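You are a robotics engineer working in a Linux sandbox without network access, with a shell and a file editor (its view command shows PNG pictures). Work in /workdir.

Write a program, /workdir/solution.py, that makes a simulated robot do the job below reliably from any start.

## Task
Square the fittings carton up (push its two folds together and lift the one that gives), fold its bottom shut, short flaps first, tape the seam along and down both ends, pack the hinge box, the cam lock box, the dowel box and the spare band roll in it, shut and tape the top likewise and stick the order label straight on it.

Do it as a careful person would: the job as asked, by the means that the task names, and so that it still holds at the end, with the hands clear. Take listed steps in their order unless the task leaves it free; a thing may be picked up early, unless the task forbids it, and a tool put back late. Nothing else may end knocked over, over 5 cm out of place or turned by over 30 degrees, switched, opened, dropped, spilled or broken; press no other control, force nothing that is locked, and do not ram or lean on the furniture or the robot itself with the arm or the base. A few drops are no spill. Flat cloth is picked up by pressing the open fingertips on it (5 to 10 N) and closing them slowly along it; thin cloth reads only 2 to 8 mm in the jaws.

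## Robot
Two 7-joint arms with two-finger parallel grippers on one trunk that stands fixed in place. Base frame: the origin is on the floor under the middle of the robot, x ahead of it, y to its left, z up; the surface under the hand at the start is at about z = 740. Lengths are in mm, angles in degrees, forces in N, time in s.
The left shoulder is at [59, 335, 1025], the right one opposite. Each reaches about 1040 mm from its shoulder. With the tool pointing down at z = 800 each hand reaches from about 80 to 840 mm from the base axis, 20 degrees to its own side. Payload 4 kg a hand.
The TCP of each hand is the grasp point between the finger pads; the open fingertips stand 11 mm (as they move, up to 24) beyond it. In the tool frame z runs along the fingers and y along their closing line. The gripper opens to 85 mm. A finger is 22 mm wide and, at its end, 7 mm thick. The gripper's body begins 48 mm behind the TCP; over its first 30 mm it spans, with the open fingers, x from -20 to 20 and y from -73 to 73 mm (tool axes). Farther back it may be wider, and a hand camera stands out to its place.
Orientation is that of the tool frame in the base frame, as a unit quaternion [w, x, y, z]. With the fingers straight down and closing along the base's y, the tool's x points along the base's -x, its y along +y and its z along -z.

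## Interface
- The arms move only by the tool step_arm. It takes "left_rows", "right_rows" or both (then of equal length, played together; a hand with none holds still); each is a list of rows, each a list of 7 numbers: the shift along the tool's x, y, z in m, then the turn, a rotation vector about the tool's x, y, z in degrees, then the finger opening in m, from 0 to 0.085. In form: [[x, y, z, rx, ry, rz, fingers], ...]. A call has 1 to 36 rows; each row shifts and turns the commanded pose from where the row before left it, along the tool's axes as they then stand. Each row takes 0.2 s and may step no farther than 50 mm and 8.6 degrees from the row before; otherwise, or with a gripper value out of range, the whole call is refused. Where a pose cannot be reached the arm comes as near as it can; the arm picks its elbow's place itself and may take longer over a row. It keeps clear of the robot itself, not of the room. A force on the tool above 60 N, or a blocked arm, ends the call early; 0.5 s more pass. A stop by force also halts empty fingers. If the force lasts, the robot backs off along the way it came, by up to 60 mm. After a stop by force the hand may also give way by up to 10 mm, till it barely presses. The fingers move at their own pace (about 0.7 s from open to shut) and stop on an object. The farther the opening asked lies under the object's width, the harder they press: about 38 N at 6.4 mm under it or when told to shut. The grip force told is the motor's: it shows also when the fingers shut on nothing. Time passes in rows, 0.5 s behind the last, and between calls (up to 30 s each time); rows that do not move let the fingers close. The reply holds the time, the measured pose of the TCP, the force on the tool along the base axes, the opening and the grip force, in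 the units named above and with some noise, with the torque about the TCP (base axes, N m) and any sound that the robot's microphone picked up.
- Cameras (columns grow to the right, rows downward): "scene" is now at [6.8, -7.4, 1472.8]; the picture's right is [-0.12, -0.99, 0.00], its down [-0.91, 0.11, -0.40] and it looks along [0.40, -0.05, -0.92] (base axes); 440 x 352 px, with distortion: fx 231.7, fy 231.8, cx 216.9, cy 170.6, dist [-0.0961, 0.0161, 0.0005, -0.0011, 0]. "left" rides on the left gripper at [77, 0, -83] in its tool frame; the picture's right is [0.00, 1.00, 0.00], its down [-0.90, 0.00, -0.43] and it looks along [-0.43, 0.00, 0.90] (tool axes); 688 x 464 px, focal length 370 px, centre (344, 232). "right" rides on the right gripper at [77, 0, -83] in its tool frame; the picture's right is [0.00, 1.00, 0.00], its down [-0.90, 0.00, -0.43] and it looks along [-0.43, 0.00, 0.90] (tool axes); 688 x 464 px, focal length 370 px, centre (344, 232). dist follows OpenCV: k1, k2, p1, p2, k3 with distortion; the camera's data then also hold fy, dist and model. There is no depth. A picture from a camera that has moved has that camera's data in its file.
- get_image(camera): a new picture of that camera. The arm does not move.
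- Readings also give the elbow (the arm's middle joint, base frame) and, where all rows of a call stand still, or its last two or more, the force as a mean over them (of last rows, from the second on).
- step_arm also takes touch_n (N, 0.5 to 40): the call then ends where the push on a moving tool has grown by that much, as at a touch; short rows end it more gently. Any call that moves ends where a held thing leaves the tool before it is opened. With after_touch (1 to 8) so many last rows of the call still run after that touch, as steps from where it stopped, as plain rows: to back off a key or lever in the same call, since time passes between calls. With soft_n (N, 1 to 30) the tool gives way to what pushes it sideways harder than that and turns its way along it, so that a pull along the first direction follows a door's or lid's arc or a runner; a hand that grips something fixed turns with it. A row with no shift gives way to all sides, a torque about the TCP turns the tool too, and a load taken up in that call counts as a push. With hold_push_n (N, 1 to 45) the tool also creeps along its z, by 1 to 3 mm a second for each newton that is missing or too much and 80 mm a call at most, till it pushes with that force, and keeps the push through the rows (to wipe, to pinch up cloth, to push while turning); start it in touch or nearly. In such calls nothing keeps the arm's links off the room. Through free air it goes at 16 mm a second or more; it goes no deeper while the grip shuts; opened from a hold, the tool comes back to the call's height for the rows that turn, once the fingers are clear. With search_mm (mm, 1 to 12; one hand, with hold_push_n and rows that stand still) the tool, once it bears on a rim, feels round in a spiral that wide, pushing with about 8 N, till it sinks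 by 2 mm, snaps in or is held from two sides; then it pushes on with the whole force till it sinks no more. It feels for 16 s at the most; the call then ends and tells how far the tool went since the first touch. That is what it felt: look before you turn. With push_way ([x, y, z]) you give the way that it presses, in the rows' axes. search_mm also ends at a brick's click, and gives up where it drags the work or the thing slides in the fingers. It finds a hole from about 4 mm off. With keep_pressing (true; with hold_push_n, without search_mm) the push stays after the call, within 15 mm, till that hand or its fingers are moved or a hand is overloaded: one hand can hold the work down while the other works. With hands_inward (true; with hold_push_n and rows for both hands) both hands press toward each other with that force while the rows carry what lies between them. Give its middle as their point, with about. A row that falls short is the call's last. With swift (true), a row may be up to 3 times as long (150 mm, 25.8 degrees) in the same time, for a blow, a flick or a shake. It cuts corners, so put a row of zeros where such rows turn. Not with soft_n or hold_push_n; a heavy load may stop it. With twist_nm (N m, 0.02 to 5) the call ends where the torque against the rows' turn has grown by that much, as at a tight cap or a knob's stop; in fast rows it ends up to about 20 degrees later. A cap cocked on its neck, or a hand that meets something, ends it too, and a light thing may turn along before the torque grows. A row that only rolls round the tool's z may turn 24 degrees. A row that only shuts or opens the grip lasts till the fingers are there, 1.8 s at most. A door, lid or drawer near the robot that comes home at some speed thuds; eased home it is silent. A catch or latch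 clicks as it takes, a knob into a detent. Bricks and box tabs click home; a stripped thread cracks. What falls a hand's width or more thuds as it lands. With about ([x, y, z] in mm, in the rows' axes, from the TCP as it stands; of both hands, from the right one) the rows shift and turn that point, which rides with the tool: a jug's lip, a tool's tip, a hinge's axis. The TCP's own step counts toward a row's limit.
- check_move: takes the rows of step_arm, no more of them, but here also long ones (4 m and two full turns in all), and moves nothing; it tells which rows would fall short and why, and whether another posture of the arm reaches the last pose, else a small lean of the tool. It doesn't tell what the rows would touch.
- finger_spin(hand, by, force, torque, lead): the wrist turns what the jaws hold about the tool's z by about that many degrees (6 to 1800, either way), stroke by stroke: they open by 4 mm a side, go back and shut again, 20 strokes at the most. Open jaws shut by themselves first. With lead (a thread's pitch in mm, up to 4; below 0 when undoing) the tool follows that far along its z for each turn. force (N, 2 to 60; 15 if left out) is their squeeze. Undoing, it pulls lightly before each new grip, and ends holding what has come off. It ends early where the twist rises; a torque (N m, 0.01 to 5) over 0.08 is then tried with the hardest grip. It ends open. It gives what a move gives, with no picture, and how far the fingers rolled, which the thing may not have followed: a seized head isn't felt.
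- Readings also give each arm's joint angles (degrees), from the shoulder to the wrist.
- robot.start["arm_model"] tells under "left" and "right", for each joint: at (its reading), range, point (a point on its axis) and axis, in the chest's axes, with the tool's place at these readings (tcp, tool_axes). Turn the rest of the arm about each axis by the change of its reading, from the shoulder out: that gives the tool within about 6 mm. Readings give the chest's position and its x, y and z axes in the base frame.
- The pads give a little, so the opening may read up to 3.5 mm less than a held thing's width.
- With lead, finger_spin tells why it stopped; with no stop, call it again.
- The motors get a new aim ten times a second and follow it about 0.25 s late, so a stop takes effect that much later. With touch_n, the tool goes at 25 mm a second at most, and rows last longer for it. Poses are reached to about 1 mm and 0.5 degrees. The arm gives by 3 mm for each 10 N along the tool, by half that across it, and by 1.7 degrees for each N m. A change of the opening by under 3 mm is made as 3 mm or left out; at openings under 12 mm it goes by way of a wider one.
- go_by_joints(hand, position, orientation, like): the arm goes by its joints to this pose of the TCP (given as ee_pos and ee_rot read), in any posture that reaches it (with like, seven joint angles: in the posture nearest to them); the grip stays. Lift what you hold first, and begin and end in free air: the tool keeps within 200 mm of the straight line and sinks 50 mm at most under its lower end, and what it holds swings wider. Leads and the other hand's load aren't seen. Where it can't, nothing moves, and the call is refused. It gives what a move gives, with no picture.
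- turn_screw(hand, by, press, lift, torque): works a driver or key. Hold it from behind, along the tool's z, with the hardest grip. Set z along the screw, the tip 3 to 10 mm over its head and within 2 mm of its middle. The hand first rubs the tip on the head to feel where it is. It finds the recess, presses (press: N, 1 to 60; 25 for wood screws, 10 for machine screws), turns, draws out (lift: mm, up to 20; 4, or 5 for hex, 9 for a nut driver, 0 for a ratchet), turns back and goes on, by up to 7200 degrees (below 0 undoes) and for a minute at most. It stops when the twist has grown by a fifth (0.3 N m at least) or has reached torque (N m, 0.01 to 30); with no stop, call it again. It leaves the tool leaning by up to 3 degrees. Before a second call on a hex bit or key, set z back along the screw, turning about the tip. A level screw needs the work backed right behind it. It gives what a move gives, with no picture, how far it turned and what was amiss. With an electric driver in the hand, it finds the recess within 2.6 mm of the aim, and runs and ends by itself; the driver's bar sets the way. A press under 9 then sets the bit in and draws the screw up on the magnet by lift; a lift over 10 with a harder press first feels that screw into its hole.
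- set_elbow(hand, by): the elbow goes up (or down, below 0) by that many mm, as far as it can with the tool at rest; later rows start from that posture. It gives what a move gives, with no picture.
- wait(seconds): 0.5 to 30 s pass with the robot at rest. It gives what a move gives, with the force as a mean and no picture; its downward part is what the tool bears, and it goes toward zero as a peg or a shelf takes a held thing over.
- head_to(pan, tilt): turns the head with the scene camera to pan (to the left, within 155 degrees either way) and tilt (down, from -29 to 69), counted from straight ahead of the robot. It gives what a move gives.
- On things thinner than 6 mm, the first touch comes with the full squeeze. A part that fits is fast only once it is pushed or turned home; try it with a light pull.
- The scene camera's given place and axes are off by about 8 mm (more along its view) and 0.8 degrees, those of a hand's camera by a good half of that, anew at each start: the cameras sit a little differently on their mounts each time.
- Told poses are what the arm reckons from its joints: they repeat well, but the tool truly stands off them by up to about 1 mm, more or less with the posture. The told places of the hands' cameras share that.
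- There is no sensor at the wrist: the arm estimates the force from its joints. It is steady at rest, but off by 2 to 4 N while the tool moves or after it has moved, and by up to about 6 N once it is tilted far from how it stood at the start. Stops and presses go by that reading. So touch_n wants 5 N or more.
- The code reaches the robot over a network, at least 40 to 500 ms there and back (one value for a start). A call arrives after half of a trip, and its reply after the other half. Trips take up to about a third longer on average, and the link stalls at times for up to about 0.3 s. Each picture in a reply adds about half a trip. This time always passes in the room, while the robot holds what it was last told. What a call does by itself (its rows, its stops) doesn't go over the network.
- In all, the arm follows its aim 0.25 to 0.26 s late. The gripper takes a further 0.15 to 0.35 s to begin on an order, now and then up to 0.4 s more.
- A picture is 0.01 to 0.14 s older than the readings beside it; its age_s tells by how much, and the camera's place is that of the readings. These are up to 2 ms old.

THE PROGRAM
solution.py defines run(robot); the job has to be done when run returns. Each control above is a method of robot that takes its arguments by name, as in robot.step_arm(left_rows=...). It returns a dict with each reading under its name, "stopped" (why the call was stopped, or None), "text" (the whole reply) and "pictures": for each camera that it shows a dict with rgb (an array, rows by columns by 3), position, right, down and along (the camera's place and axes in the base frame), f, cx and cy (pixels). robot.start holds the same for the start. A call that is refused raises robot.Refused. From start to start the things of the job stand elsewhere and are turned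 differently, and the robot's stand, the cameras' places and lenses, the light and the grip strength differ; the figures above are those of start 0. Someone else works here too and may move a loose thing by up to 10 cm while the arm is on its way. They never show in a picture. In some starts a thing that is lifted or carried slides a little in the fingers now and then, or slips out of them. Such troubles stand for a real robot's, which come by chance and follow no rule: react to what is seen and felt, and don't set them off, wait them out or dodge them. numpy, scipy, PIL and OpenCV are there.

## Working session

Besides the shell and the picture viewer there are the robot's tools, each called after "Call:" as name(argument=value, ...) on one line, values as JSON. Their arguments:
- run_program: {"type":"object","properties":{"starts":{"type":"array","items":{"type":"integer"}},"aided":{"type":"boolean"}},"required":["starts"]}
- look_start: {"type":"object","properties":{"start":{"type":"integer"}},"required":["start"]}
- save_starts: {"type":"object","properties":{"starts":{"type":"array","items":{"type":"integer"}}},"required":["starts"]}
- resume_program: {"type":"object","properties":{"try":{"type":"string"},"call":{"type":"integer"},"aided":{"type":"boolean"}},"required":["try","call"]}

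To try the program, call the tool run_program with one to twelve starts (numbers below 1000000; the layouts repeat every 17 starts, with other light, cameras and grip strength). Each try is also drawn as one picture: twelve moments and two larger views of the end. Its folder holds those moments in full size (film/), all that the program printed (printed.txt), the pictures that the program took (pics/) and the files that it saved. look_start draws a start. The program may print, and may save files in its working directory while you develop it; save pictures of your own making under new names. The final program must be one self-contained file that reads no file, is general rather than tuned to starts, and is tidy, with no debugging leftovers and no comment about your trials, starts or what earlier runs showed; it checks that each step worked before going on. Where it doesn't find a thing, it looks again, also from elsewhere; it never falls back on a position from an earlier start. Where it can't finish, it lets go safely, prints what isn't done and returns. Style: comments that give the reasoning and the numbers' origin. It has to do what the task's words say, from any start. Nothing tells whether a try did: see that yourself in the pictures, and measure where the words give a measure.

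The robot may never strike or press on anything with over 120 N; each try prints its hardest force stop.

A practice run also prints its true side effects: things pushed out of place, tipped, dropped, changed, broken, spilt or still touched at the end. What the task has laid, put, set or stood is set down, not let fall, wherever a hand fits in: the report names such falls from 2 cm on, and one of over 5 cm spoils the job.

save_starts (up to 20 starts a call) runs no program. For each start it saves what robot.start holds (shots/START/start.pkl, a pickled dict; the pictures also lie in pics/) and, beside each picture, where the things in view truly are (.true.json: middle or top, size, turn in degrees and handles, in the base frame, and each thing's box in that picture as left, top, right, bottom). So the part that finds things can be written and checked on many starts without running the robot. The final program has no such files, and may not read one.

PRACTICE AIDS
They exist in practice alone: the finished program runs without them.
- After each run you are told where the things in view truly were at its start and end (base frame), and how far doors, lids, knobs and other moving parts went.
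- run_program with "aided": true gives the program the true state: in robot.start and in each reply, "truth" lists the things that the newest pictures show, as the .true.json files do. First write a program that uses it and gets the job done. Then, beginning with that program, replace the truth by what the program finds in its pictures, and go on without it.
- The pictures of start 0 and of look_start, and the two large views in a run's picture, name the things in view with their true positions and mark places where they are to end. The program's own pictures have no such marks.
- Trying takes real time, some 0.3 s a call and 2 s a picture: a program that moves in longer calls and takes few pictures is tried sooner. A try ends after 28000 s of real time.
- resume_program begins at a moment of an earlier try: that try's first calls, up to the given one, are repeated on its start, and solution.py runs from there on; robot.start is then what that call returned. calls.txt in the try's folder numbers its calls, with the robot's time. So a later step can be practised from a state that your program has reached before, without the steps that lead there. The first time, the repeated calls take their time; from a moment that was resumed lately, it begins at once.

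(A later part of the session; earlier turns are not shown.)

```bash
cd /workdir; cat src/skills.py
```

```text
# ---------------------------------------------------------------- the carton

# Measured on the carton: 220 x 150 x 96 inside, of 3 mm board, with flaps of 75.
HALF_LENGTH, HALF_WIDTH, HALF_HEIGHT = 113.0, 78.0, 49.5      # outside, shut
SHORT_HINGE, LONG_HINGE = 44.5, 48.0      # from the middle of the walls
FLAP = 75.0
ON_SIDE, ON_FLAPS, ON_BOTTOM = TABLE + 78.5, TABLE + 124, TABLE + 49.5    # height of that middle
CREASE_TIME = 10        # a crease held this long springs back by 40 %; longer gains nothing


class Place:
    """A thing's middle and yaw; u runs along it and w across, to the left of u."""

    def __init__(self, x, y, z, yaw):
        self.middle, self.yaw = vec(x, y, z), yaw
        self.u, self.w = heading(yaw), heading(yaw + 90)

    def at(self, u=0, w=0, z=0):
        return self.middle + u * self.u + w * self.w + z * Z

    def but(self, z=None, yaw=None):
        return Place(*self.middle[:2], self.middle[2] if z is None else z, self.yaw if yaw is None else yaw)

    def toward(self, other, f):
        return Place(*self.middle + f * (other.middle - self.middle), self.yaw + f * (other.yaw - self.yaw))

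    def facing(self, yaw):
        """The same place of a symmetric thing, with u as near to yaw as can be."""
        return self.but(yaw=yaw + wrap(self.yaw - yaw, 180))


def park(body, *hands, beside=0):
    """Up and out to the hand's own side, with the camera to the front."""
    R = frame(leaning(X, 20), X)
    body.fly(**{h: (vec(500, beside / 2 + SIDE[h] * 360, 1080), R) for h in hands})


def fold_poses(flat, along=0):
    """Shut fingertips at the two folds. Flat finger faces would lock both layers in dead centre,
    so they lean, and a corner meets the lower layer on the left and the upper one on the right."""
    u = flat.u
    return (by_tip(flat.at(-203, along, 2), frame(leaning(u, 10), -flat.w)),
            by_tip(flat.at(202, along, 8), frame(leaning(-u, 10), -flat.w)))


def square_up(body, flat, along=0):
    """Squeezes the folds, lifts the right one on its arc, and creases the corners by going past square."""
    u = flat.u
    left, right = fold_poses(flat, along)
    body.fly(left=[shifted(left, 130 * Z), left], right=[shifted(right, 130 * Z), right, shifted(right, 140 * Z - 150 * u)])
    body.move(left=left, right=right, mm=20)
    body.shift(left=28 * u, right=-28 * u, mm=3, rest=2)
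    tips = {h: body.pose(h)[0] + body.aim[h][1][:, 2] * tip_length(0) for h in HANDS}
    expect(abs((tips[RIGHT] - tips[LEFT]) @ u - 381) < 9, 'the fingers did not meet the folds')
    hub = tips[RIGHT] - 150 * (cos(2) * u + sin(2) * Z)

    def poses(angle):
        press = np.interp(angle, [10, 30, 50, 80], [16, 4, 2, 1])       # the squeeze fades as the fold gives
        short = np.interp(angle, [45, 80, 120, 140], [0, 5, 5, 1])      # the finger rolls onto the corner
        lean = np.interp(angle, [20, 85], [10, 33])                     # clear of the rising left wall
        slide = np.interp(angle, [30, 85], [0, 70]) * u                 # away from the goods
        roll = 7 * ((cos(10) - cos(lean)) * u + (sin(lean) - sin(10)) * Z)
        diagonal = unit((220 + 150 * cos(angle)) * u + 150 * sin(angle) * Z)
        arc = (150 - short) * (cos(angle) * u + sin(angle) * Z)
        tip = hub + slide + arc - press * diagonal
        tilt = next((t for t in range(0, 31) if body.arm[RIGHT].room(by_tip(tip, turned(u, t) @ right[1])) > 25), 30)
        return (by_tip(tips[LEFT] + slide + press * u + roll, frame(leaning(u, lean), -flat.w)),
                by_tip(tip + 10 * sin(tilt) * Z, turned(u, tilt) @ right[1]))

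    way = [poses(a) for a in (10, 20, 30, 45, 60, 75, 85)]
    body.move(left=[p[0] for p in way], right=[p[1] for p in way], mm=8)
    body.shift(left=-25 * u + 30 * Z)
    body.shift(left=-90 * u + 200 * Z)
    body.move(right=[poses(a)[1] for a in range(93, 143, 7)], mm=8)
    body.wait(CREASE_TIME - 2)
    body.move(right=[poses(a)[1] for a in (133, 125, 116, 108, 99, 91)], mm=8, rest=2)
    body.shift(right=15 * Z + 3 * u, mm=5)
    body.shift(right=60 * Z + 90 * u)
    middle = hub + (70 - 116.5) * u - along * flat.w
    return Place(*middle[:2], ON_SIDE, flat.yaw)


SPREAD = 60     # of the fingertips that hold the carton: both stay on its 96 mm wall


def wall_pose(hand, place, half, tilt, lean=33):
    """Fingertips on the wall that lies half from the middle, along u for the right hand and against it for the left.

    The hand leans out to clear wall and flaps, and is swung about u by tilt."""
    out = -SIDE[hand] * place.u
    down = turned(place.u, tilt) @ -Z
    R = frame(cos(lean) * down - sin(lean) * out, out)
    return by_tip(place.middle + half * out + 10 * R[:, 0], R, SPREAD)


def plan_carry(body, start, end, half, flip):
    """The places and turns of the point between the hands, each hand's best first tilt, and the arms' margin."""
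    turn = 90 if flip else 0
    way = [(start.toward(end, f), turn * f) for f in np.linspace(0, 1, 5)]
    if flip:    # the farthest corner is 146 from the middle
        way = [(start, 0)] + [(p.but(z=TABLE + 165), t) for p, t in way] + [(end.but(z=end.middle[2] - 1), turn)]
    higher = 18 if end.middle[2] < ON_SIDE else 0       # on its bottom it is so low that the cameras would meet things
    way = [(Place(*p.middle + turned(p.u, turn - t) @ Z * higher, p.yaw), t) for p, t in way]
    tilts, margin = {}, 60
    for h in HANDS:
        rooms = {tilt: body.arm[h].room(*[wall_pose(h, p, half, tilt - t) for p, t in way[:2] + way[-2:]])
                 for tilt in (range(30, 76, 5) if flip else range(-30, 31, 10))}
        tilts[h] = max(rooms, key=lambda tilt: min(rooms[tilt], 60) - abs(tilt - turn * .6) / 3)
        margin = min(margin, rooms[tilts[h]])
    return way, tilts, margin


def carry(body, start, end, half, flip=False):
    """Squeezes the carton between both hands and brings it from start to end; u points to the right hand.

    A flip lifts it and turns its near side up; otherwise it slides on the table."""
    way, tilts, _ = plan_carry(body, start, end, half, flip)

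    def poses(gap, part):
        return {h: [wall_pose(h, p, half + gap, tilts[h] - t) for p, t in part] for h in HANDS}

    def above(place):
        top = max(place.middle[2] + 175, TABLE + 245)
        return {h: body.arm[h].within_reach(wall_pose(h, place.but(z=top), half + 50, 15)) for h in HANDS}

    def squeeze(u):
        return (body.lag(RIGHT) - body.lag(LEFT)) @ u

    body.fly(**{h: [pose] + poses(0, way)[h] for h, pose in above(start).items()})
    body.move(**poses(22, way[:1]))
    body.move(mm=5, rest=2, **poses(-7, way[:1]))
    expect(7 < squeeze(start.u) < 22, 'the carton is not between the hands')
    body.move(mm=15, deg=5, rest=2, **poses(-7, way[1:]))
    held = squeeze(end.u)
    body.move(mm=8, **poses(22, way[-1:]))
    body.move(**above(end))
    expect(held > 5, 'the carton slipped out of the hands')


def swing(body, start, end):
    """Yaws the standing carton: by its ends while they point more to the sides, else by its long walls."""
    stops = [start, end]
    if (abs(start.yaw) > 47) != (abs(end.yaw) > 47):
        stops.insert(1, start.toward(end, (math.copysign(47, start.yaw + end.yaw) - start.yaw) / (end.yaw - start.yaw)))
    for a, b in zip(stops, stops[1:]):
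        by_ends = abs(a.yaw + b.yaw) / 2 > 47
        to_right = (-180 if a.yaw > 0 else 0) if by_ends else -90
        carry(body, a.but(yaw=a.yaw + to_right), b.but(yaw=b.yaw + to_right),
              HALF_LENGTH if by_ends else HALF_WIDTH)


def flap_pose(hinge, inward, angle, R, radius, gap=0, opening=0):
    """Fingertips on the outer face of a flap that is folded inward by angle."""
    along, face = cos(angle) * Z + sin(angle) * inward, sin(angle) * Z - cos(angle) * inward
    corner = 10.5 * abs(R[:, 0] @ face) + 6.5 * abs(R[:, 1] @ face)
    return by_tip(hinge + radius * along + (2.5 + corner + gap) * face, R, opening)


def fold_short_flaps(body, box):
    """Folds both at once, as one alone would push the carton away. Creased to 130 degrees,
    just short of the goods, they come to rest near 78."""
    def pose(hand, angle, gap=0):
        inward = SIDE[hand] * box.u
        hinge = box.at(z=SHORT_HINGE) - (HALF_LENGTH - 1.5) * inward
        return flap_pose(hinge, inward, angle, frame(leaning(inward, 15), -inward), 55, gap)

    body.fly(**{h: [shifted(pose(h, 0, 35), 60 * Z), pose(h, 130)] for h in HANDS})
    body.move(**{h: pose(h, 0, 15) for h in HANDS})
    body.move(mm=8, **{h: [pose(h, a) for a in (0, 15, 30, 45, 60, 75, 90, 105, 118, 130)] for h in HANDS})
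    body.wait(CREASE_TIME)
    body.move(mm=8, **{h: [pose(h, a) for a in (115, 100, 85, 68)] for h in HANDS})
    body.shift(**{h: 90 * Z - SIDE[h] * 70 * box.u for h in HANDS})


def fold_long_flaps(body, box):
    """A long flap jams on the short ones unless these lie flat, so the left hand holds them down
    for the right flap, which then holds them for the left one."""
    w = box.w
    hinge = {h: box.at(-70, SIDE[h] * (HALF_WIDTH - 1.5), LONG_HINGE) for h in HANDS}
    right = lambda lean: frame(leaning(w, lean), -w)

    def on_edge(angle, gap=0):
        """Pressing on the flap's edge pins the light carton, where a push on its face would slide it."""
        press = np.interp(angle, [10, 35], [4.5, 1.5]) - gap
        point = (FLAP - press) * (cos(angle) * Z + sin(angle) * w) + 1.5 * (sin(angle) * Z - cos(angle) * w)
        return by_tip(hinge[RIGHT] + point, right(np.interp(angle, [15, 45], [20, 40])))

    holding = by_tip(box.at(0, 30, LONG_HINGE - 6), frame(leaning(-w, 10), -w), 85)
    body.fly(right=[shifted(on_edge(0, 50), -70 * w), on_edge(0), on_edge(60)], left=[shifted(holding, 125 * Z + 20 * w), holding])
    body.move(left=[shifted(holding, 100 * Z), shifted(holding, 35 * Z)])
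    body.move(left=holding, mm=8)
    body.move(right=on_edge(0, 20))
    body.move(right=[on_edge(a) for a in (0, 5, 10, 15, 20, 27, 35, 45)]
              + [flap_pose(hinge[RIGHT], w, a, right(50), r) for a, r in ((60, 60), (75, 52), (90, 45), (101, 45))],
              mm=5, rest=2)
    expect(norm(body.lag(RIGHT)) < 13, 'the right long flap jams')
    left = lambda angle, gap=0: flap_pose(hinge[LEFT], -w, angle, frame(leaning(-w, 30), -w), 50, gap)
    body.move(left=shifted(holding, 105 * Z))
    body.move(left=[shifted(left(0, 25), 60 * Z), left(0, 15)])
    body.move(left=[left(a) for a in (0, 15, 30, 45, 60, 75, 90, 99)], mm=8, rest=2)
    expect(norm(body.lag(LEFT)) < 13, 'the left long flap jams')
    body.wait(CREASE_TIME)
    body.shift(mm=10, **{h: 70 * Z + SIDE[h] * 40 * w for h in HANDS})
    body.shift(**{h: 40 * Z + SIDE[h] * 70 * w for h in HANDS})


# ---------------------------------------------------------------- taping

ROLLER = vec(183, 32, 8)    # in the tool's axes, with the gun gripped just behind its roll


def gun_pose(box, u, height, lean, roller=ROLLER):
    """The pose that has the roller u along the seam and height over the top, with the gun nose down
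    and its handle leaning toward the near end."""
    R = frame(box.w, leaning(box.u, lean))
    return box.at(u, 0, HALF_HEIGHT + height) - R @ roller, R


def beside_pose(box):
    """The left fingertips on the left flap, leaning away from the gun's path."""
    return by_tip(box.at(0, 53, HALF_HEIGHT - 2), frame(leaning(-box.w, 45), -box.w), 60)


def hold_shut(body, box):
    """The left fingertips, one on each long flap, hold the near end down."""
    pose = by_tip(box.at(-75, 0, HALF_HEIGHT - 9), frame(leaning(box.u, 12), -box.u), 56)
    body.fly(left=[shifted(pose, 100 * Z), pose])
    body.move(left=pose, mm=8, rest=2)
    expect(4 < body.lag(LEFT)[2] < 14, 'the long flaps do not lie shut')


def tape_seam(body, box, roller=ROLLER, start=-50, end=-55):
    """Up the far end, along the seam and down the near end, where a tilt brings the blade down."""
    way = lambda *points: [gun_pose(box, *p, roller) for p in points]
    body.fly(right=way((160, 40, 0), (145, -50, 0), (118, 8, 0), (40, 8, 0), (-40, 8, 25), (-120, 8, 47), (-145, -50, 30)))
    body.move(right=way((145, start, 0)), mm=15)
    body.heard = ''
    body.move(right=way((114, start, 0)), mm=4, rest=5)
    body.move(right=way((114, -20, 0), (116, -5, 0), (118, 8, 0), (116, 15, 0), (105, 14, 0), (98, 8, 0), (40, 8, 0)), mm=4)
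    expect('rip' in body.heard, 'the tape did not take')
    # The tape now holds the flaps: the left hand makes way and pins the carton from the side.
    aside = beside_pose(box)
    body.shift(left=50 * Z)
    body.shift(left=100 * box.w)
    body.fly(left=shifted(aside, 45 * Z + 15 * box.w))
    body.move(left=shifted(aside, 20 * Z))
    body.move(left=aside, mm=6)
    body.move(right=way((0, 8, 10), (-40, 8, 25), (-80, 8, 40), (-105, 8, 47)), mm=5, deg=2.5)
    body.move(right=way((-116, 9, 47), (-123, 3, 47), (-122, -8, 47), (-118, -30, 47), (-118, end, 47)), mm=4)
    body.heard = ''
    body.move(right=way((-120, end, 40), (-122, end, 35)), mm=4, deg=2, rest=2)
    expect('snap' in body.heard, 'the tape was not cut')
    body.move(right=way((-145, end, 30)), mm=6)
    body.move(right=way((-150, 60, 20)))
    body.shift(left=40 * Z, mm=15)


def take_gun(body, grip):
    R = frame(-Z, grip.u)
    body.fly(right=[(grip.at(z=200), R, 50), (grip.at(), R)])
    body.move(right=(grip.at(z=50),))
    body.move(right=(grip.at(),), mm=20)
    body.grip(RIGHT, 0)
    expect(19 < body.opening(RIGHT) < 25, 'the handle of the tape gun is not in the fingers')
    body.carrying.add(RIGHT)
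    body.move(right=(grip.at(z=300),), rest=0)


def lay_gun(body, grip):
    body.fly(right=(grip.at(z=300), frame(-Z, grip.u)))
    body.move(right=(grip.at(z=45),), rest=0)
    body.move(right=(grip.at(),), mm=6)
    body.carrying.discard(RIGHT)
    body.grip(RIGHT, 50)
    body.move(right=(grip.at(z=220),))


# ---------------------------------------------------------------- packing

FLOOR = TABLE + 6.5     # on the short bottom flaps


def pack_pose(box, end, w, lean, height):
    """The hand fits between the flaps only with its fingers closing across the carton and its camera toward
    the middle. It is then 136 wide in 150, so it has to lean by a degree for each mm that it goes aside."""
    return box.at(50 * end, w, FLOOR + height - box.middle[2]), frame(leaning(box.w, lean), -end * box.u)


def pick_poses(body, good, height):
    """The grip on a good that the left arm reaches best, tilted no more than it must, and a pose over it."""
    arm, point = body.arm[LEFT], good.but(z=TABLE + height).middle
    away = unit((point - arm.shoulder) * vec(1, 1, 0))
    options = []
    for way in (good.u, -good.u):
        tilted = [frame(leaning(away, tilt), way) for tilt in range(0, 31, 3)]
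        R = next((R for R in tilted if arm.room((point + 50 * Z, R)) > 3), tilted[-1])
        above = arm.within_reach((point + 130 * Z, R, 85))
        options.append((body.route(LEFT, above)[0], (point, R), above))
    return min(options, key=lambda option: option[0])[1:]


def take_good(body, good, size):
    grip, above = pick_poses(body, good, grip_height(size))
    body.fly(left=[above, grip])
    body.move(left=(*shifted(grip, 50 * Z), min(85, size[1] + 26)))
    body.move(left=grip, mm=15)
    body.grip(LEFT, size[1] - 4)
    expect(body.now['left_grip_force'] > 8, 'it is not in the fingers')
    body.carrying.add(LEFT)
    body.move(left=[shifted(grip, 50 * Z), body.arm[LEFT].within_reach(shifted(grip, 210 * Z))], mm=25)
    return grip[1]


def grip_height(size):
    return max(28, size[2])


def put_good(body, size, box, end, row, picked):
    """Sets the good down in the first or second row. The hand can't get near a long wall,
    so the first row is then pushed up to it with shut fingers."""
    w, lean = (-19, -15) if row else (13, 10)
    pitch = abs(picked[2, 0]) * size[0] / 2     # by so much one end hangs lower after a tilted grip
    low = grip_height(size) * cos(lean) + size[1] / 2 * abs(sin(lean)) + pitch

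    def pose(w, lean, height):
        return pack_pose(box, end, w, lean, height)

    body.fly(left=[pose(0, 0, 230), pose(13, 10, 35), pose(-24, -17, 35)])
    body.move(left=pose(0, 0, 150), mm=25)
    body.move(left=[pose(0, 0, 98), pose(w, lean, low + 38), pose(w, lean, low + 14)], mm=8, deg=4)
    expect(norm(body.lag(LEFT)) < 9, 'the hand does not fit into the carton')
    body.move(left=pose(w, lean, low), mm=4, rest=2)
    body.carrying.discard(LEFT)
    body.grip(LEFT, size[1] + 6)
    body.move(left=pose(w, lean, 72), mm=8)
    if not row:
        flush = HALF_WIDTH - 3 - size[1] - 13
        body.move(left=[(*pose(0, 0, 72), 0), pose(-25, -17, 68)], mm=8, deg=5)
        body.move(left=[pose(-25, -17, 35), pose(flush, 8, 35), pose(0, 0, 40)], mm=5, deg=4)
    body.move(left=[pose(0, 0, 90), pose(0, 0, 150)], mm=15, rest=0)
    body.move(left=pose(0, 0, 220))


# ---------------------------------------------------------------- the label

def label_pose(label, way, tilt, opening=0, back=0):
    """Fingertips over and under the label's near left corner, pointing off its length by way."""
    ahead = heading(label.yaw + way)
    R = frame(leaning(ahead, 90 - tilt), np.cross(ahead, Z))
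    return by_tip(label.at(-28, 15) - back * R[:, 2], R, opening)


def take_label(body, label):
    """The right arm is too near to lay its hand level there, so the left one reaches across."""
    arm = body.arm[LEFT]
    way = max(range(-80, -29, 5), key=lambda way: min(arm.room(label_pose(label, way, 8)), 30) - abs(way + 70) / 5)
    before = label_pose(label, way, 8, 30, 50)
    body.fly(left=[shifted(before, 130 * Z), before, label_pose(label, way, 8)])
    body.move(left=before, mm=20)
    body.move(left=label_pose(label, way, 8, 30), mm=8)
    body.grip(LEFT, 0)
    body.carrying.add(LEFT)
    body.shift(left=-20 * label.u + 25 * Z, mm=3)
    body.shift(left=-40 * label.u + 120 * Z, mm=20)
    return way


def stick_label(body, box, way):
    place = Place(*box.at(0, 40, HALF_HEIGHT), box.yaw)
    low = shifted(label_pose(place, way, 10), 9 * Z)
    R = frame(leaning(box.w, 20), -box.w)

    def dab(u, w, gap, opening=0):
        return by_tip(place.at(u, w, gap), R, opening)

    body.fly(left=[shifted(low, 110 * Z), low])
    body.move(left=shifted(low, 40 * Z), mm=15)
    body.move(left=low, mm=4, rest=2)
    snap(body, RIGHT)
    body.fly(right=[dab(15, -15, 110), dab(15, -15, 0)])
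    body.move(right=dab(15, -15, 20), mm=20)
    body.move(right=dab(15, -15, -5), mm=5, rest=2)
    body.carrying.discard(LEFT)
    body.move(left=(*shifted(low, 7 * Z)[:2], 16), rest=3)
    snap(body, RIGHT)
    body.shift(left=-45 * low[1][:, 2], mm=3)
    snap(body, RIGHT)
    body.shift(left=-60 * low[1][:, 2] + 80 * Z)
    body.move(right=dab(15, -15, 90), mm=10)
    snap(body, RIGHT)
    spots = [(u, w) for w in (-20, 0, 20) for u in (32, 11, -11, -32)]
    body.move(right=[dab(u, w, gap) for u, w in spots for gap in (14, -5, -5, 14)], mm=10)
    body.shift(right=80 * Z)
```

```bash
cd /workdir; for f in plan job0 dbg e1 e2; do echo "#### $f"; cat src/$f.py; done; cat mk.sh lg.sh last.sh m.py ut.py fake.py
```

```text
#### plan


# ---------------------------------------------------------------- where to work

def work_spot(body, flat, edge, leaflet, things):
    """Where to stand the carton, and its yaw for taping. The gun's way uses up most of the right arm's reach.

    things: (middle, radius) of what stands about."""
    right, left = body.arm[RIGHT], body.arm[LEFT]

    def space(x, y):
        gaps = [norm((middle[:2] - (x, y))) - radius - 160 for middle, radius in things]
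        return min(x - edge - 130, leaflet - x - 205, *gaps)

    def reach(x, y, yaw):
        boxes = [Place(x, y, z, yaw) for z in (ON_FLAPS, ON_BOTTOM)]
        return min(min(right.room(gun_pose(b, 150, -50, 0), gun_pose(b, 118, 15, 0), gun_pose(b, -123, 3, 47),
                                  gun_pose(b, -145, -50, 30)), left.room(beside_pose(b))) for b in boxes)

    spots = [(x, y) for x in np.arange(edge + 120, leaflet - 170, 10) for y in flat.middle[1] + np.arange(-60, 81, 20)]
    spots = sorted(spots, key=lambda s: -space(*s))
    expect(spots and space(*spots[0]) > -40, 'there is no room to work')
    options = [(min(reach(x, y, yaw), 70) + 3 * min(space(x, y), 15) - abs(yaw - LIKED_YAW) / 2 - abs(y - 40) / 10, x, y, yaw)
               for x, y in spots[:60] for yaw in range(-30, 31, 5)]
    _, x, y, yaw = max(options)
    spot = Place(x, y, ON_FLAPS, yaw)

    def turning(x, y):
        return plan_carry(body, Place(x, y, ON_SIDE, -90), Place(x, y, ON_BOTTOM, -90), HALF_LENGTH, True)[2]

    x, y = max(spots[:60:2], key=lambda s: turning(*s) + 3 * min(space(*s), 15) - norm(spot.middle[:2] - s) / 10)
    return Place(x, y, ON_FLAPS, -90), spot
LIKED_YAW = -10
#### job0


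GOODS = {'hinge box': ((110, 55, 35), (-1, 0)), 'cam lock box': ((80, 50, 30), (1, 0)),
         'dowel box': ((70, 45, 32), (-1, 1)), 'spare band roll': ((56, 56, 22), (1, 1))}
def mark(*a): pass
def seal(b, box, spot, gun):
    mark('short', box); fold_short_flaps(b, box)
    mark('swing', box); swing(b, box.facing(math.copysign(90, spot.yaw)), spot)
    mark('long', spot); fold_long_flaps(b, spot)
    mark('hold', spot); park(b, RIGHT); hold_shut(b, spot)
    mark('gun', spot); take_gun(b, gun)
    mark('tape', spot); tape_seam(b, spot)
    mark('gunback', spot); lay_gun(b, gun)
def job(b, W, first=0, last=9):
    flat, gun = W['flat'], W['gun']
    across, spot = W.get('spot') or work_spot(b, flat, W['edge'], W['leaflet'], W['things'])
    mark('spot', across); mark('spot', spot)
    low = across.but(z=ON_BOTTOM)
    if first <= 0:
        mark('square', None); lying = square_up(b, flat, -30)
        mark('flip1', lying); carry(b, lying, across, HALF_LENGTH, True)
    if first <= 1 <= last:
        seal(b, across, spot, gun)
    if first <= 2 <= last:
        mark('back', spot); swing(b, spot, across.facing(math.copysign(90, spot.yaw)))
        mark('flip2', across); carry(b, across, across.but(z=ON_SIDE), HALF_LENGTH, True)
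        mark('flip3', across.but(z=ON_SIDE)); carry(b, across.but(z=ON_SIDE), low, HALF_LENGTH, True)
    if first <= 3 <= last:
        mark('park', low); park(b, RIGHT)
        for n, (size, where) in GOODS.items():
            for k in range(3):
                mark(n, low)
                if 'look' in W: W[n], low = W['look'](n)
                try: put_good(b, size, low, *where, take_good(b, W[n], size)); break
                except Slipped: b.carrying.clear(); b.shift(left=100 * Z)
        if 'look' in W: W['spot'] = W['look'](n)[1].but(z=ON_FLAPS), spot
    if first <= 4 <= last:
        seal(b, low, spot.but(z=ON_BOTTOM), gun)
#### dbg


LOG = open('log.txt', 'w')
def log(*a):
    print(*[np.round(x, 1) if isinstance(x, (np.ndarray, float)) else x for x in a], file=LOG, flush=True)
def truth(b):
    t = b.now.get('truth', [])
    if isinstance(t, dict): t = t['things']
    return {x['name'].replace('fittings carton ', '').replace('fittings ', ''): x for x in t}
def ts(b):
    t = truth(b); c = t.get('carton')
    o = '%d,%d,%d y%d t%d ' % (*c['centre'], c['yaw'], c['tilt']) if c else ''
    if 'inside' in t: o += 'I%d,%d,%d ' % tuple(t['inside']['top'])
    g = lambda n: '%d' % t[n]['now'] if n in t else '.'
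    o += 'W ' + ' '.join(g(w + ' wall') for w in ('left', 'right', 'back'))
    for e in ('bottom', 'top'):
        o += ' ' + e[0].upper() + ' ' + ' '.join(g('%s %s flap' % (w, e)) for w in ('left', 'right', 'front', 'back'))
    return o
def thing(b, n):
    t = truth(b).get(n)
    return '%s %s y%s t%s' % (n[:5], [int(v) for v in t['centre']], t['yaw'], t['tilt']) if t else n[:5] + ' -'
_call = Body.call
NCALL = [0]
def call(self, name, **kw):
    import sys
    r = _call(self, name, **kw); NCALL[0] += 1
    fr = sys._getframe(1)
    while fr.f_code.co_name in ('move', 'shift', 'grip', 'fly', 'wait', '<lambda>', 'snap'): fr = fr.f_back
    f = lambda v: '[' + ' '.join('%.0f' % x for x in v) + ']'
    if name != 'get_image':
        hs = [h for h in HANDS if h + '_rows' in kw]
        log(NCALL[0], '%s:%d' % (fr.f_code.co_name, fr.f_lineno), *['%s%s e%s F%s g%.0f/%.0f' % (h[0], f(self.pose(h)[0]), f(self.lag(h)), f(self.force(h)), self.opening(h), self.now[h + '_grip_force']) for h in hs],
            '|', ts(self), *re.findall('heard:(.*)', r['text']), 'STOP ' + r['stopped'][:110] if r['stopped'] else '', '#', *[f(self.joints(h)) for h in hs])
    if 'heard' in r['text'] and RAW: log('   RAW', r['text'][max(0, r['text'].index('heard') - 60):][:200].replace('\n', ' / '))
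    return r
RAW = 0
Body.call = call
def snap(b, cam='scene'): return b.call('get_image', camera=cam)['pictures'][cam]
B = []
def mark(tag, p=None):
    log('==', tag, *[thing(B[0], n) for n in list(GOODS) + ['red tape gun']]); snap(B[0])
#### e1
def world(b):
    c = Place(565, 115, 740, -90); g = Place(588, -245, 769, 0)
    W = dict(flat=Place(*c.at(75)[:2], TABLE, c.yaw), gun=Place(*g.at(-42, -17.5)[:2], 777, g.yaw))
    W.update({'hinge box': Place(520, 476, 757, -166), 'cam lock box': Place(757, 216, 755, 80), 'dowel box': Place(703, 437, 756, 179), 'spare band roll': Place(425, 279, 751, 0)})
    W['spot'] = Place(575, 40, ON_FLAPS, -90), Place(575, 80, ON_FLAPS, -15)
    def look(n):
        snap(b); t = truth(b); c = t['carton']; p = Place(*c['centre'], c['yaw'])
        return Place(*t[n]['centre'], t[n]['yaw']) if n in t else W[n], Place(*p.at(0, -76.5)[:2], ON_BOTTOM, c['yaw'])
    W['look'] = look
    return W
def run(robot):
    b = Body(robot); B.append(b); W = world(b)
    try:
        job(b, W, 3, 3); mark('packed')
        b.fly(left=(vec(500, 40, 1080), frame(-Z, X), 85)); snap(b, 'left')
        job(b, W, 4, 4)
    except Trouble as e: print('trouble', e)
    mark('end', None)
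#### e2
def view(b, h, eye, target, up):
    al = unit(target - eye); up = unit(up - al * (up @ al))
    z = .9 * al + .43 * up; R = frame(z, .9 * up - .43 * al)
    b.fly(**{h: (eye - R @ vec(77, 0, -83), R, 85)}); return snap(b, h)
def where(b, box):
    p, R = b.pose(RIGHT); r = p + R @ ROLLER - box.at(z=HALF_HEIGHT); F = b.force(RIGHT)
    log('  at u%.1f w%.1f h%.1f Fu%.1f Fz%.1f' % (r @ box.u, r @ box.w, r[2], F @ box.u, F[2]), R.T @ b.now['right_wrist_torque'], 'g', b.opening(RIGHT), b.heard); b.heard = ''
RAW = 1
def ends(b, box):
    park(b, LEFT)
    view(b, RIGHT, box.at(-250, -60, 200), box.at(-113, 0, 0), X + Z)
    view(b, RIGHT, box.at(0, -60, 330), box.at(0, 0, 50), X)
    view(b, RIGHT, box.at(215, -90, 230), box.at(113, 0, 0), X)
    park(b, RIGHT)
def run(robot):
    b = Body(robot); B.append(b)
    try:
        low = Place(575, 40, ON_BOTTOM, -90); box = Place(575, 80, ON_BOTTOM, -15); gun = Place(547, -263.5, 777, 0)
        fold_short_flaps(b, low); swing(b, low, box); fold_long_flaps(b, box); ends(b, box); hold_shut(b, box); take_gun(b, gun)
        tape_seam(b, box, start=-33, end=-42); lay_gun(b, gun); ends(b, box)
    except Trouble as e: print('trouble', e); snap(b)
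#!/bin/bash
cd /workdir; cat $(for f in "$@"; do echo src/$f.py; done) > solution.py; python3 -m py_compile solution.py
#!/bin/bash
# lg.sh [n] [grep]  (Q=1 keeps joints, D=dir)
cd /workdir; D=${D:-$(./last.sh)}
if [ -z "$Q" ]; then sed 's/ *#.*//' $D/log.txt; else cat $D/log.txt; fi | grep -E "${2:-.}" | cut -c1-${W:-220} | tail -n ${1:-60}; tail -n 8 $D/printed.txt | cut -c1-300; tail -1 $D/calls.txt
#!/bin/bash
ls -d /workdir/runs/* | sort | tail -${1:-1} | head -1
#!/usr/bin/env python3
# montage: m.py out cols scale [r] files...
import sys
from PIL import Image, ImageDraw
out,cols,sc=sys.argv[1],int(sys.argv[2]),float(sys.argv[3])
fs=sys.argv[4:]; r=False
if fs[0]=='r': r=True; fs=fs[1:]
ims=[Image.open(f).convert('RGB') for f in fs]
if r: ims=[i.rotate(180) if 'scene' not in f else i for i,f in zip(ims,fs)]
w=int(max(i.width for i in ims)*sc); h=int(max(i.height for i in ims)*sc)
W=Image.new('RGB',(w*min(cols,len(ims)),h*((len(ims)+cols-1)//cols)))
for k,(i,f) in enumerate(zip(ims,fs)):
    s=min(w/i.width,h/i.height)
    j=i.resize((int(i.width*s),int(i.height*s)),Image.LANCZOS)
    ImageDraw.Draw(j).text((3,3),f.split('/')[-1][:-4] if cols<9 else '',fill=(255,255,0))
    W.paste(j,(w*(k%cols),h*(k//cols)))
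W.save('/workdir/v/'+out+'.png')
import json, numpy as np, cv2
from PIL import Image
def load(path):
    path=path.replace('.png','')
    d=json.load(open(path+'.json'))
    p={k:(np.array(v,float) if isinstance(v,list) else v) for k,v in d.items()}
    p['rgb']=np.array(Image.open(path+'.png').convert('RGB'))
    return p
def proj(p,P):
    d=np.asarray(P,float)-p['position']
    z=d@p['along']; x=d@p['right']/z; y=d@p['down']/z
    if 'dist' in p:
        k1,k2,p1,p2,k3=p['dist']; r=x*x+y*y; g=1+k1*r+k2*r*r+k3*r**3
        x,y=x*g+2*p1*x*y+p2*(r+2*x*x), y*g+p1*(r+2*y*y)+2*p2*x*y
    return np.stack([p['cx']+p['f']*x,p['cy']+p.get('fy',p['f'])*y],-1)
def ray(p,u,v):
    d=p['along']+p['right']*(u-p['cx'])/p['f']+p['down']*(v-p['cy'])/p['f']
    return d/np.linalg.norm(d)
def atz(p,u,v,z):
    d=ray(p,u,v); return p['position']+d*(z-p['position'][2])/d[2]
def tri(obs):
    A=np.zeros((3,3));b=np.zeros(3)
    for p,u,v in obs:
        d=ray(p,u,v);M=np.eye(3)-np.outer(d,d);A+=M;b+=M@p['position']
    return np.linalg.solve(A,b)
def ortho(p,z,x0,x1,y0,y1,s=3,grid=10):
    # picture: up = +x, left = +y
    xs=np.arange(x1,x0,-1/s); ys=np.arange(y1,y0,-1/s)
    Yg,Xg=np.meshgrid(ys,xs)
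    uv=proj(p,np.stack([Xg,Yg,np.full_like(Xg,z)],-1)).astype(np.float32)
    im=cv2.remap(p['rgb'],uv[...,0],uv[...,1],cv2.INTER_CUBIC)
    if grid:
        o=im.copy()
        for x in range(int(np.ceil(x0/grid))*grid,int(x1),grid):
            cv2.line(o,(0,int((x1-x)*s)),(im.shape[1],int((x1-x)*s)),(0,255,255),1)
        for y in range(int(np.ceil(y0/grid))*grid,int(y1),grid):
            cv2.line(o,(int((y1-y)*s),0),(int((y1-y)*s),im.shape[0]),(0,255,255),1)
        im=cv2.addWeighted(im,.8,o,.2,0)
        for x in range(int(np.ceil(x0/grid))*grid,int(x1),grid):
            cv2.putText(im,str(x),(0,int((x1-x)*s)),0,.35,(255,255,0))
        for y in range(int(np.ceil(y0/grid))*grid,int(y1),grid*2):
            cv2.putText(im,str(y),(int((y1-y)*s),10),0,.35,(255,255,0))
    return im
def save(n,*ims):
    h=max(i.shape[0] for i in ims)
    Image.fromarray(np.hstack([np.pad(i,((0,h-i.shape[0]),(0,4),(0,0))) for i in ims])).save(f'/workdir/v/{n}.png')
import os,sys,json,pickle; os.environ['OMP_NUM_THREADS']='1'; os.environ['OPENBLAS_NUM_THREADS']='1'
exec(''.join(open('/workdir/src/%s.py'%f).read() for f in ('core','skills','plan','job0')))
EDGE=[279,375,428,325,455,337,409,419,375,435,371,419,309,409,363,415,315]
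LEAF=[733,825,845,778,915,778,872,825,825,890,805,880,740,805,833,853,783]
def expect(*a): pass
def world(s):
    th={}
    for c in ['scene','right','left']:
        for t in json.load(open(f'/workdir/shots/{s}/pics/000_{c}.true.json'))['things']: th[t['name']]=t
    if s in (4,9): th['red tape gun']={'centre':{4:[690,-110,769],9:[690,-135,769]}[s],'yaw':0}
    P=lambda n:Place(*th[n]['centre'],th[n]['yaw'])
    c=P('fittings carton'); g=P('red tape gun')
    W=dict(flat=Place(*c.at(75)[:2],TABLE,c.yaw),gun=Place(*g.at(-42,-17.5)[:2],777,g.yaw),edge=EDGE[s],leaflet=LEAF[s],label=P('order label'))
    W['things']=[(g.at(38,8),55),(g.at(-100,-18),15),(g.at(141,-50),15)]
    for n,(sz,_) in GOODS.items(): W[n]=P(n); W['things'].append((W[n].middle,(sz[0]+sz[1])/4))
    ob={'table':(vec(EDGE[s]+400,0,640),np.eye(3),vec(400,900,100)),'roll':(g.at(38,8),np.eye(3),vec(48,48,29)),
        'handle':(g.at(-85,-18),turned(Z,g.yaw),vec(68,11,16)),'disp':(W['label'].at(0,55,-38),turned(Z,W['label'].yaw),vec(48,55,37)),
        'leaf':(vec(LEAF[s]+48,20,872),turned(Y,20),vec(3,210,141))}
    for n,(sz,_) in GOODS.items(): ob[n]=(W[n].middle,turned(Z,W[n].yaw),vec(*sz)/2)
    return W,ob
def spheres(p,R,g,P):
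    t=tip_length(g); s=[(x,y*(g/2+3.5),t-4,4) for x in(-7,7) for y in(-1,1)]
    s+=[(x,y*(38+g*.35),-32,8) for x in(-10,10) for y in(-1,1)]+[(x,y*58,-75,10) for x in(-10,10) for y in(-1,1)]
    s+=[(0,0,-100,38),(0,0,-150,46),(0,0,-200,46),(0,0,-255,46),(0,0,-308,50),(77,0,-83,20),(55,25,-165,22),(55,-25,-165,22)]
    s=np.array(s); c=p+s[:,:3]@R.T
    fa=np.array([P[5]+(P[3]-P[5])*f for f in(.25,.5,.75,1)])
    return np.vstack([c,fa]),np.r_[s[:,3],[50]*4]
def sd(c,r,b):
    d=np.abs((c-b[0])@b[1])-b[2]
    return (np.linalg.norm(np.maximum(d,0),axis=1)+np.minimum(d.max(1),0)-r).min()
class Fake:
    class Refused(Exception): pass
    def __init__(s,n,ob):
        s.start=pickle.load(open(f'/workdir/shots/{n}/start.pkl','rb')); s.ob=ob
        s.A={h:Arm(s.start['arm_model'][h],vec(*s.start['chest position'])) for h in HANDS}
        s.q={h:vec(*s.start[h+'_joint angles']) for h in HANDS}; s.g={h:85 for h in HANDS}
        s.c={h:s.A[h].forward(s.q[h])[:2] for h in HANDS}; s.tag='-'; s.box=None; s.bad={}; s.first={}; s.t=0; s.nj=0
        s.start.update(s.rep())
    def note(s,k,v):
        fr=sys._getframe(2)
        while fr.f_code.co_name in('call','move','shift','grip','fly','step_arm'): fr=fr.f_back
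        k=s.first.setdefault((s.tag,k[:6]),'%s:%d %s'%(s.tag[:7],fr.f_lineno-OFF,k))
        if abs(v)>abs(s.bad.get(k,0)): s.bad[k]=int(v)
    def rep(s):
        o={'stopped':None,'text':''}
        for h in HANDS:
            p,R=s.c[h]; x,y,z,w=Rotation.from_matrix(R).as_quat()
            o.update({h+'_ee_pos':p,h+'_ee_rot':[w,x,y,z],h+'_joint angles':s.q[h],h+'_opening':s.g[h],h+'_grip_force':0})
        return o
    def wait(s,seconds): s.t+=seconds; return s.rep()
    def go_by_joints(s,hand,position,orientation,like): s.q[hand]=vec(*like); s.t+=2; s.nj+=1; return s.rep()
    def get_image(s,camera): return s.rep()
    def step_arm(s,touch_n=None,**kw):
        flying=sys._getframe(3).f_code.co_name=='fly'
        n=len(next(iter(kw.values()))); s.t+=.2*n+.8
        for k in range(n):
            for h in HANDS:
                if h+'_rows' not in kw: continue
                r=np.array(kw[h+'_rows'][k]); p,R=s.c[h]
                assert norm(r[:3])<=.05 and norm(r[3:6])<=8.6
                s.c[h]=(p+R@r[:3]*1000,R@matrix(np.radians(r[3:6]))); s.g[h]=r[6]*1000
            if k%2 and k<n-1: continue
            S={}
            for h in HANDS:
                if h+'_rows' in kw:
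                    s.q[h],e=s.A[h].follow(s.q[h],s.c[h])
                    if e>8: s.note(h[0]+' miss q'+''.join(str(i+1) for i in np.where(abs(s.q[h]-s.A[h].middle)>s.A[h].limit-s.A[h].middle-1)[0]),e)
                p,R,P,_=s.A[h].forward(s.q[h]); S[h]=c,r=spheres(p,R,s.g[h],P)
                if h+'_rows' not in kw: continue
                for n_,b in s.ob.items():
                    if n_==s.tag or (n_ in('handle','roll') and s.tag in('gun','tape','gunback') and h==RIGHT): continue
                    d=sd(c,r,b)
                    if d<(-3 if n_=='table' else 3): s.note(h[0]+' '+n_[:5],d-.99 if d<0 else d+1)
                if flying and s.box:
                    d=sd(c,r,s.box)
                    if d<5: s.note(h[0]+' BOX',d-.99 if d<0 else d+1)
            d=(np.linalg.norm(S[LEFT][0][:,None]-S[RIGHT][0],axis=2)-S[LEFT][1][:,None]-S[RIGHT][1]).min()
            if d<10: s.note('hands',d-.99 if d<0 else d+1)
        return s.rep()
OFF=open('/workdir/src/core.py').read().count('\n')
def one(n):
    global mark
    W,ob=world(n); f=Fake(n,ob); b=Body(f); out=[]
    def mark(tag,p):
        if f.tag in GOODS: ob.pop(f.tag,None)
        f.tag=tag; f.box=None
        if tag=='spot': out.append('(%d,%d|%d)'%(*p.middle[:2],p.yaw))
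        elif p is not None:
            z=p.middle[2]; Rz=turned(Z,p.yaw)
            if z==ON_SIDE: f.box=(p.middle,Rz,vec(113,123,78))
            else:
                top=z+(50 if tag in('gun','tape','gunback','back','flip2','label') else 95 if tag=='hold' else 123)
                f.box=(vec(*p.middle[:2],(top+740)/2),Rz,vec(113,78,(top-740)/2))
    job(b,W)
    return '%d %s t%d j%d '%(n,''.join(out),f.t,f.nj)+'; '.join('%s %d'%kv for kv in f.bad.items())
if __name__=='__main__':
    from multiprocessing import Pool
    for r in Pool(2).imap(one,[int(a) for a in sys.argv[1:]] or range(17)): print(r[:int(os.environ.get('W',700))],flush=True)
```

```bash
cd /workdir; ls runs; ls shots/10 shots/10/pics; cat shots/10/pics/*scene.true.json | head -80; nproc
```

```text
002_start0
003_start0
004_start5
005_start5
006_start5
007_start5
008_start5
009_start5
010_start10
011_start10
012_start10
013_start10
014_start10
015_start10
016_start10
017_start10
018_start10
019_start10
020_start10
021_start10
022_start10
023_start10
024_start10
025_start10
026_start10
027_start10
028_start10
029_start10
030_start10
031_start10
032_start10
033_start10
034_start10
035_start10
036_start10
037_start10
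038_start10
039_start10
040_start10
041_start10
042_start10
shots/10:
pics
start.pkl

shots/10/pics:
000_left.json
000_left.png
000_left.true.json
000_right.json
000_right.png
000_right.true.json
000_scene.json
000_scene.png
000_scene.true.json
{"time_s": 0.0, "things": [{"name": "fittings carton", "centre": [565.0, 115.0, 742.0], "size": [220.0, 96.0, 4.0], "yaw": -90.0, "tilt": 0, "foot_top_z": [740.0, 743.0]}, {"name": "hinge box", "centre": [520.0, 476.0, 757.0], "size": [110.0, 55.0, 35.0], "yaw": -166.0, "tilt": 0, "foot_top_z": [740.0, 775.0], "box": [98, 163, 117, 191]}, {"name": "fittings carton inside", "top": [523.0, 115.0, 818.0], "size": [208.0, 138.0], "yaw": -90.0}, {"name": "cam lock box", "centre": [757.0, 216.0, 755.0], "size": [80.0, 50.0, 30.0], "yaw": 80.0, "tilt": 0, "foot_top_z": [740.0, 770.0], "box": [169, 132, 190, 146]}, {"name": "dowel box", "centre": [703.0, 437.0, 756.0], "size": [70.0, 45.0, 32.0], "yaw": 179.0, "tilt": 0, "foot_top_z": [740.0, 772.0], "box": [122, 137, 138, 153]}, {"name": "spare band roll", "centre": [425.0, 279.0, 751.0], "size": [55.0, 57.0, 22.0], "yaw": -145.0, "tilt": 0, "foot_top_z": [740.0, 762.0], "box": [140, 193, 157, 209]}, {"name": "order label", "centre": [602.0, -400.0, 815.0], "size": [60.0, 90.0, 0.0], "yaw": -90.0, "tilt": 0, "foot_top_z": [814.0, 816.0], "box": [317, 157, 337, 175]}, {"name": "fittings carton back bottom flap", "centre": [479.0, -35.0, 751.0], "handles": [[449.0, -71.0, 751.0]], "moves": "turns", "axis": [0.0, -1.0, 0.0], "pivot": [517.0, -35.0, 751.0], "now": 0.0, "shut_open": [90.0, 0.0], "box": [204, 185, 262, 206]}, {"name": "fittings carton back wall", "centre": [565.0, -35.0, 751.0], "moves": "turns", "axis": [-1.0, 0.0, 0.0], "pivot": [565.0, -145.0, 749.0], "now": 178.0, "shut_open":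 [90.0, 0.0], "box": [204, 166, 262, 189]}, {"name": "fittings carton left bottom flap", "centre": [483.0, 150.0, 748.0], "handles": [[453.0, 126.0, 749.0]], "moves": "turns", "axis": [0.0, -1.0, 0.03], "pivot": [521.0, 150.0, 748.0], "now": 0.0, "shut_open": [90.0, 0.0], "box": [165, 182, 205, 201]}, {"name": "red tape gun", "centre": [588.0, -245.0, 769.0], "size": [307.0, 125.0, 58.0], "yaw": 0.0, "tilt": 0, "foot_top_z": [740.0, 798.0], "handles": [[495.0, -262.0, 769.0]], "box": [268, 141, 298, 209]}, {"name": "fittings carton back top flap", "centre": [651.0, -35.0, 751.0], "handles": [[681.0, -35.0, 751.0]], "moves": "turns", "axis": [0.0, 1.0, 0.0], "pivot": [613.0, -35.0, 751.0], "now": 0.0, "shut_open": [90.0, 0.0], "box": [208, 152, 260, 169]}, {"name": "fittings carton left wall", "centre": [565.0, 150.0, 748.0], "moves": "turns", "axis": [-1.0, 0.0, 0.0], "pivot": [565.0, 75.0, 749.0], "now": 2.0, "shut_open": [90.0, 0.0], "box": [167, 165, 207, 184]}, {"name": "fittings carton front bottom flap", "centre": [479.0, 115.0, 742.0], "handles": [[449.0, 150.0, 742.0]], "moves": "turns", "axis": [0.0, 1.0, 0.0], "pivot": [517.0, 115.0, 742.0], "now": 0.0, "shut_open": [90.0, 0.0], "box": [165, 186, 221, 205]}, {"name": "fittings carton left top flap", "centre": [647.0, 150.0, 748.0], "handles": [[677.0, 150.0, 748.0]], "moves": "turns", "axis": [0.0, 1.0, -0.03], "pivot": [609.0, 150.0, 748.0], "now": 0.0, "shut_open": [90.0, 0.0], "box": [173, 152, 208, 167]}, {"name": "fittings carton front top flap", "centre": [651.0, 115.0, 742.0], "handles": [[681.0, 115.0, 742.0]], "moves": "turns", "axis": [0.0, -1.0, 0.0], "pivot": [613.0, 115.0, 742.0], "now": 0.0, "shut_open": [90.0, 0.0]}]}2
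```

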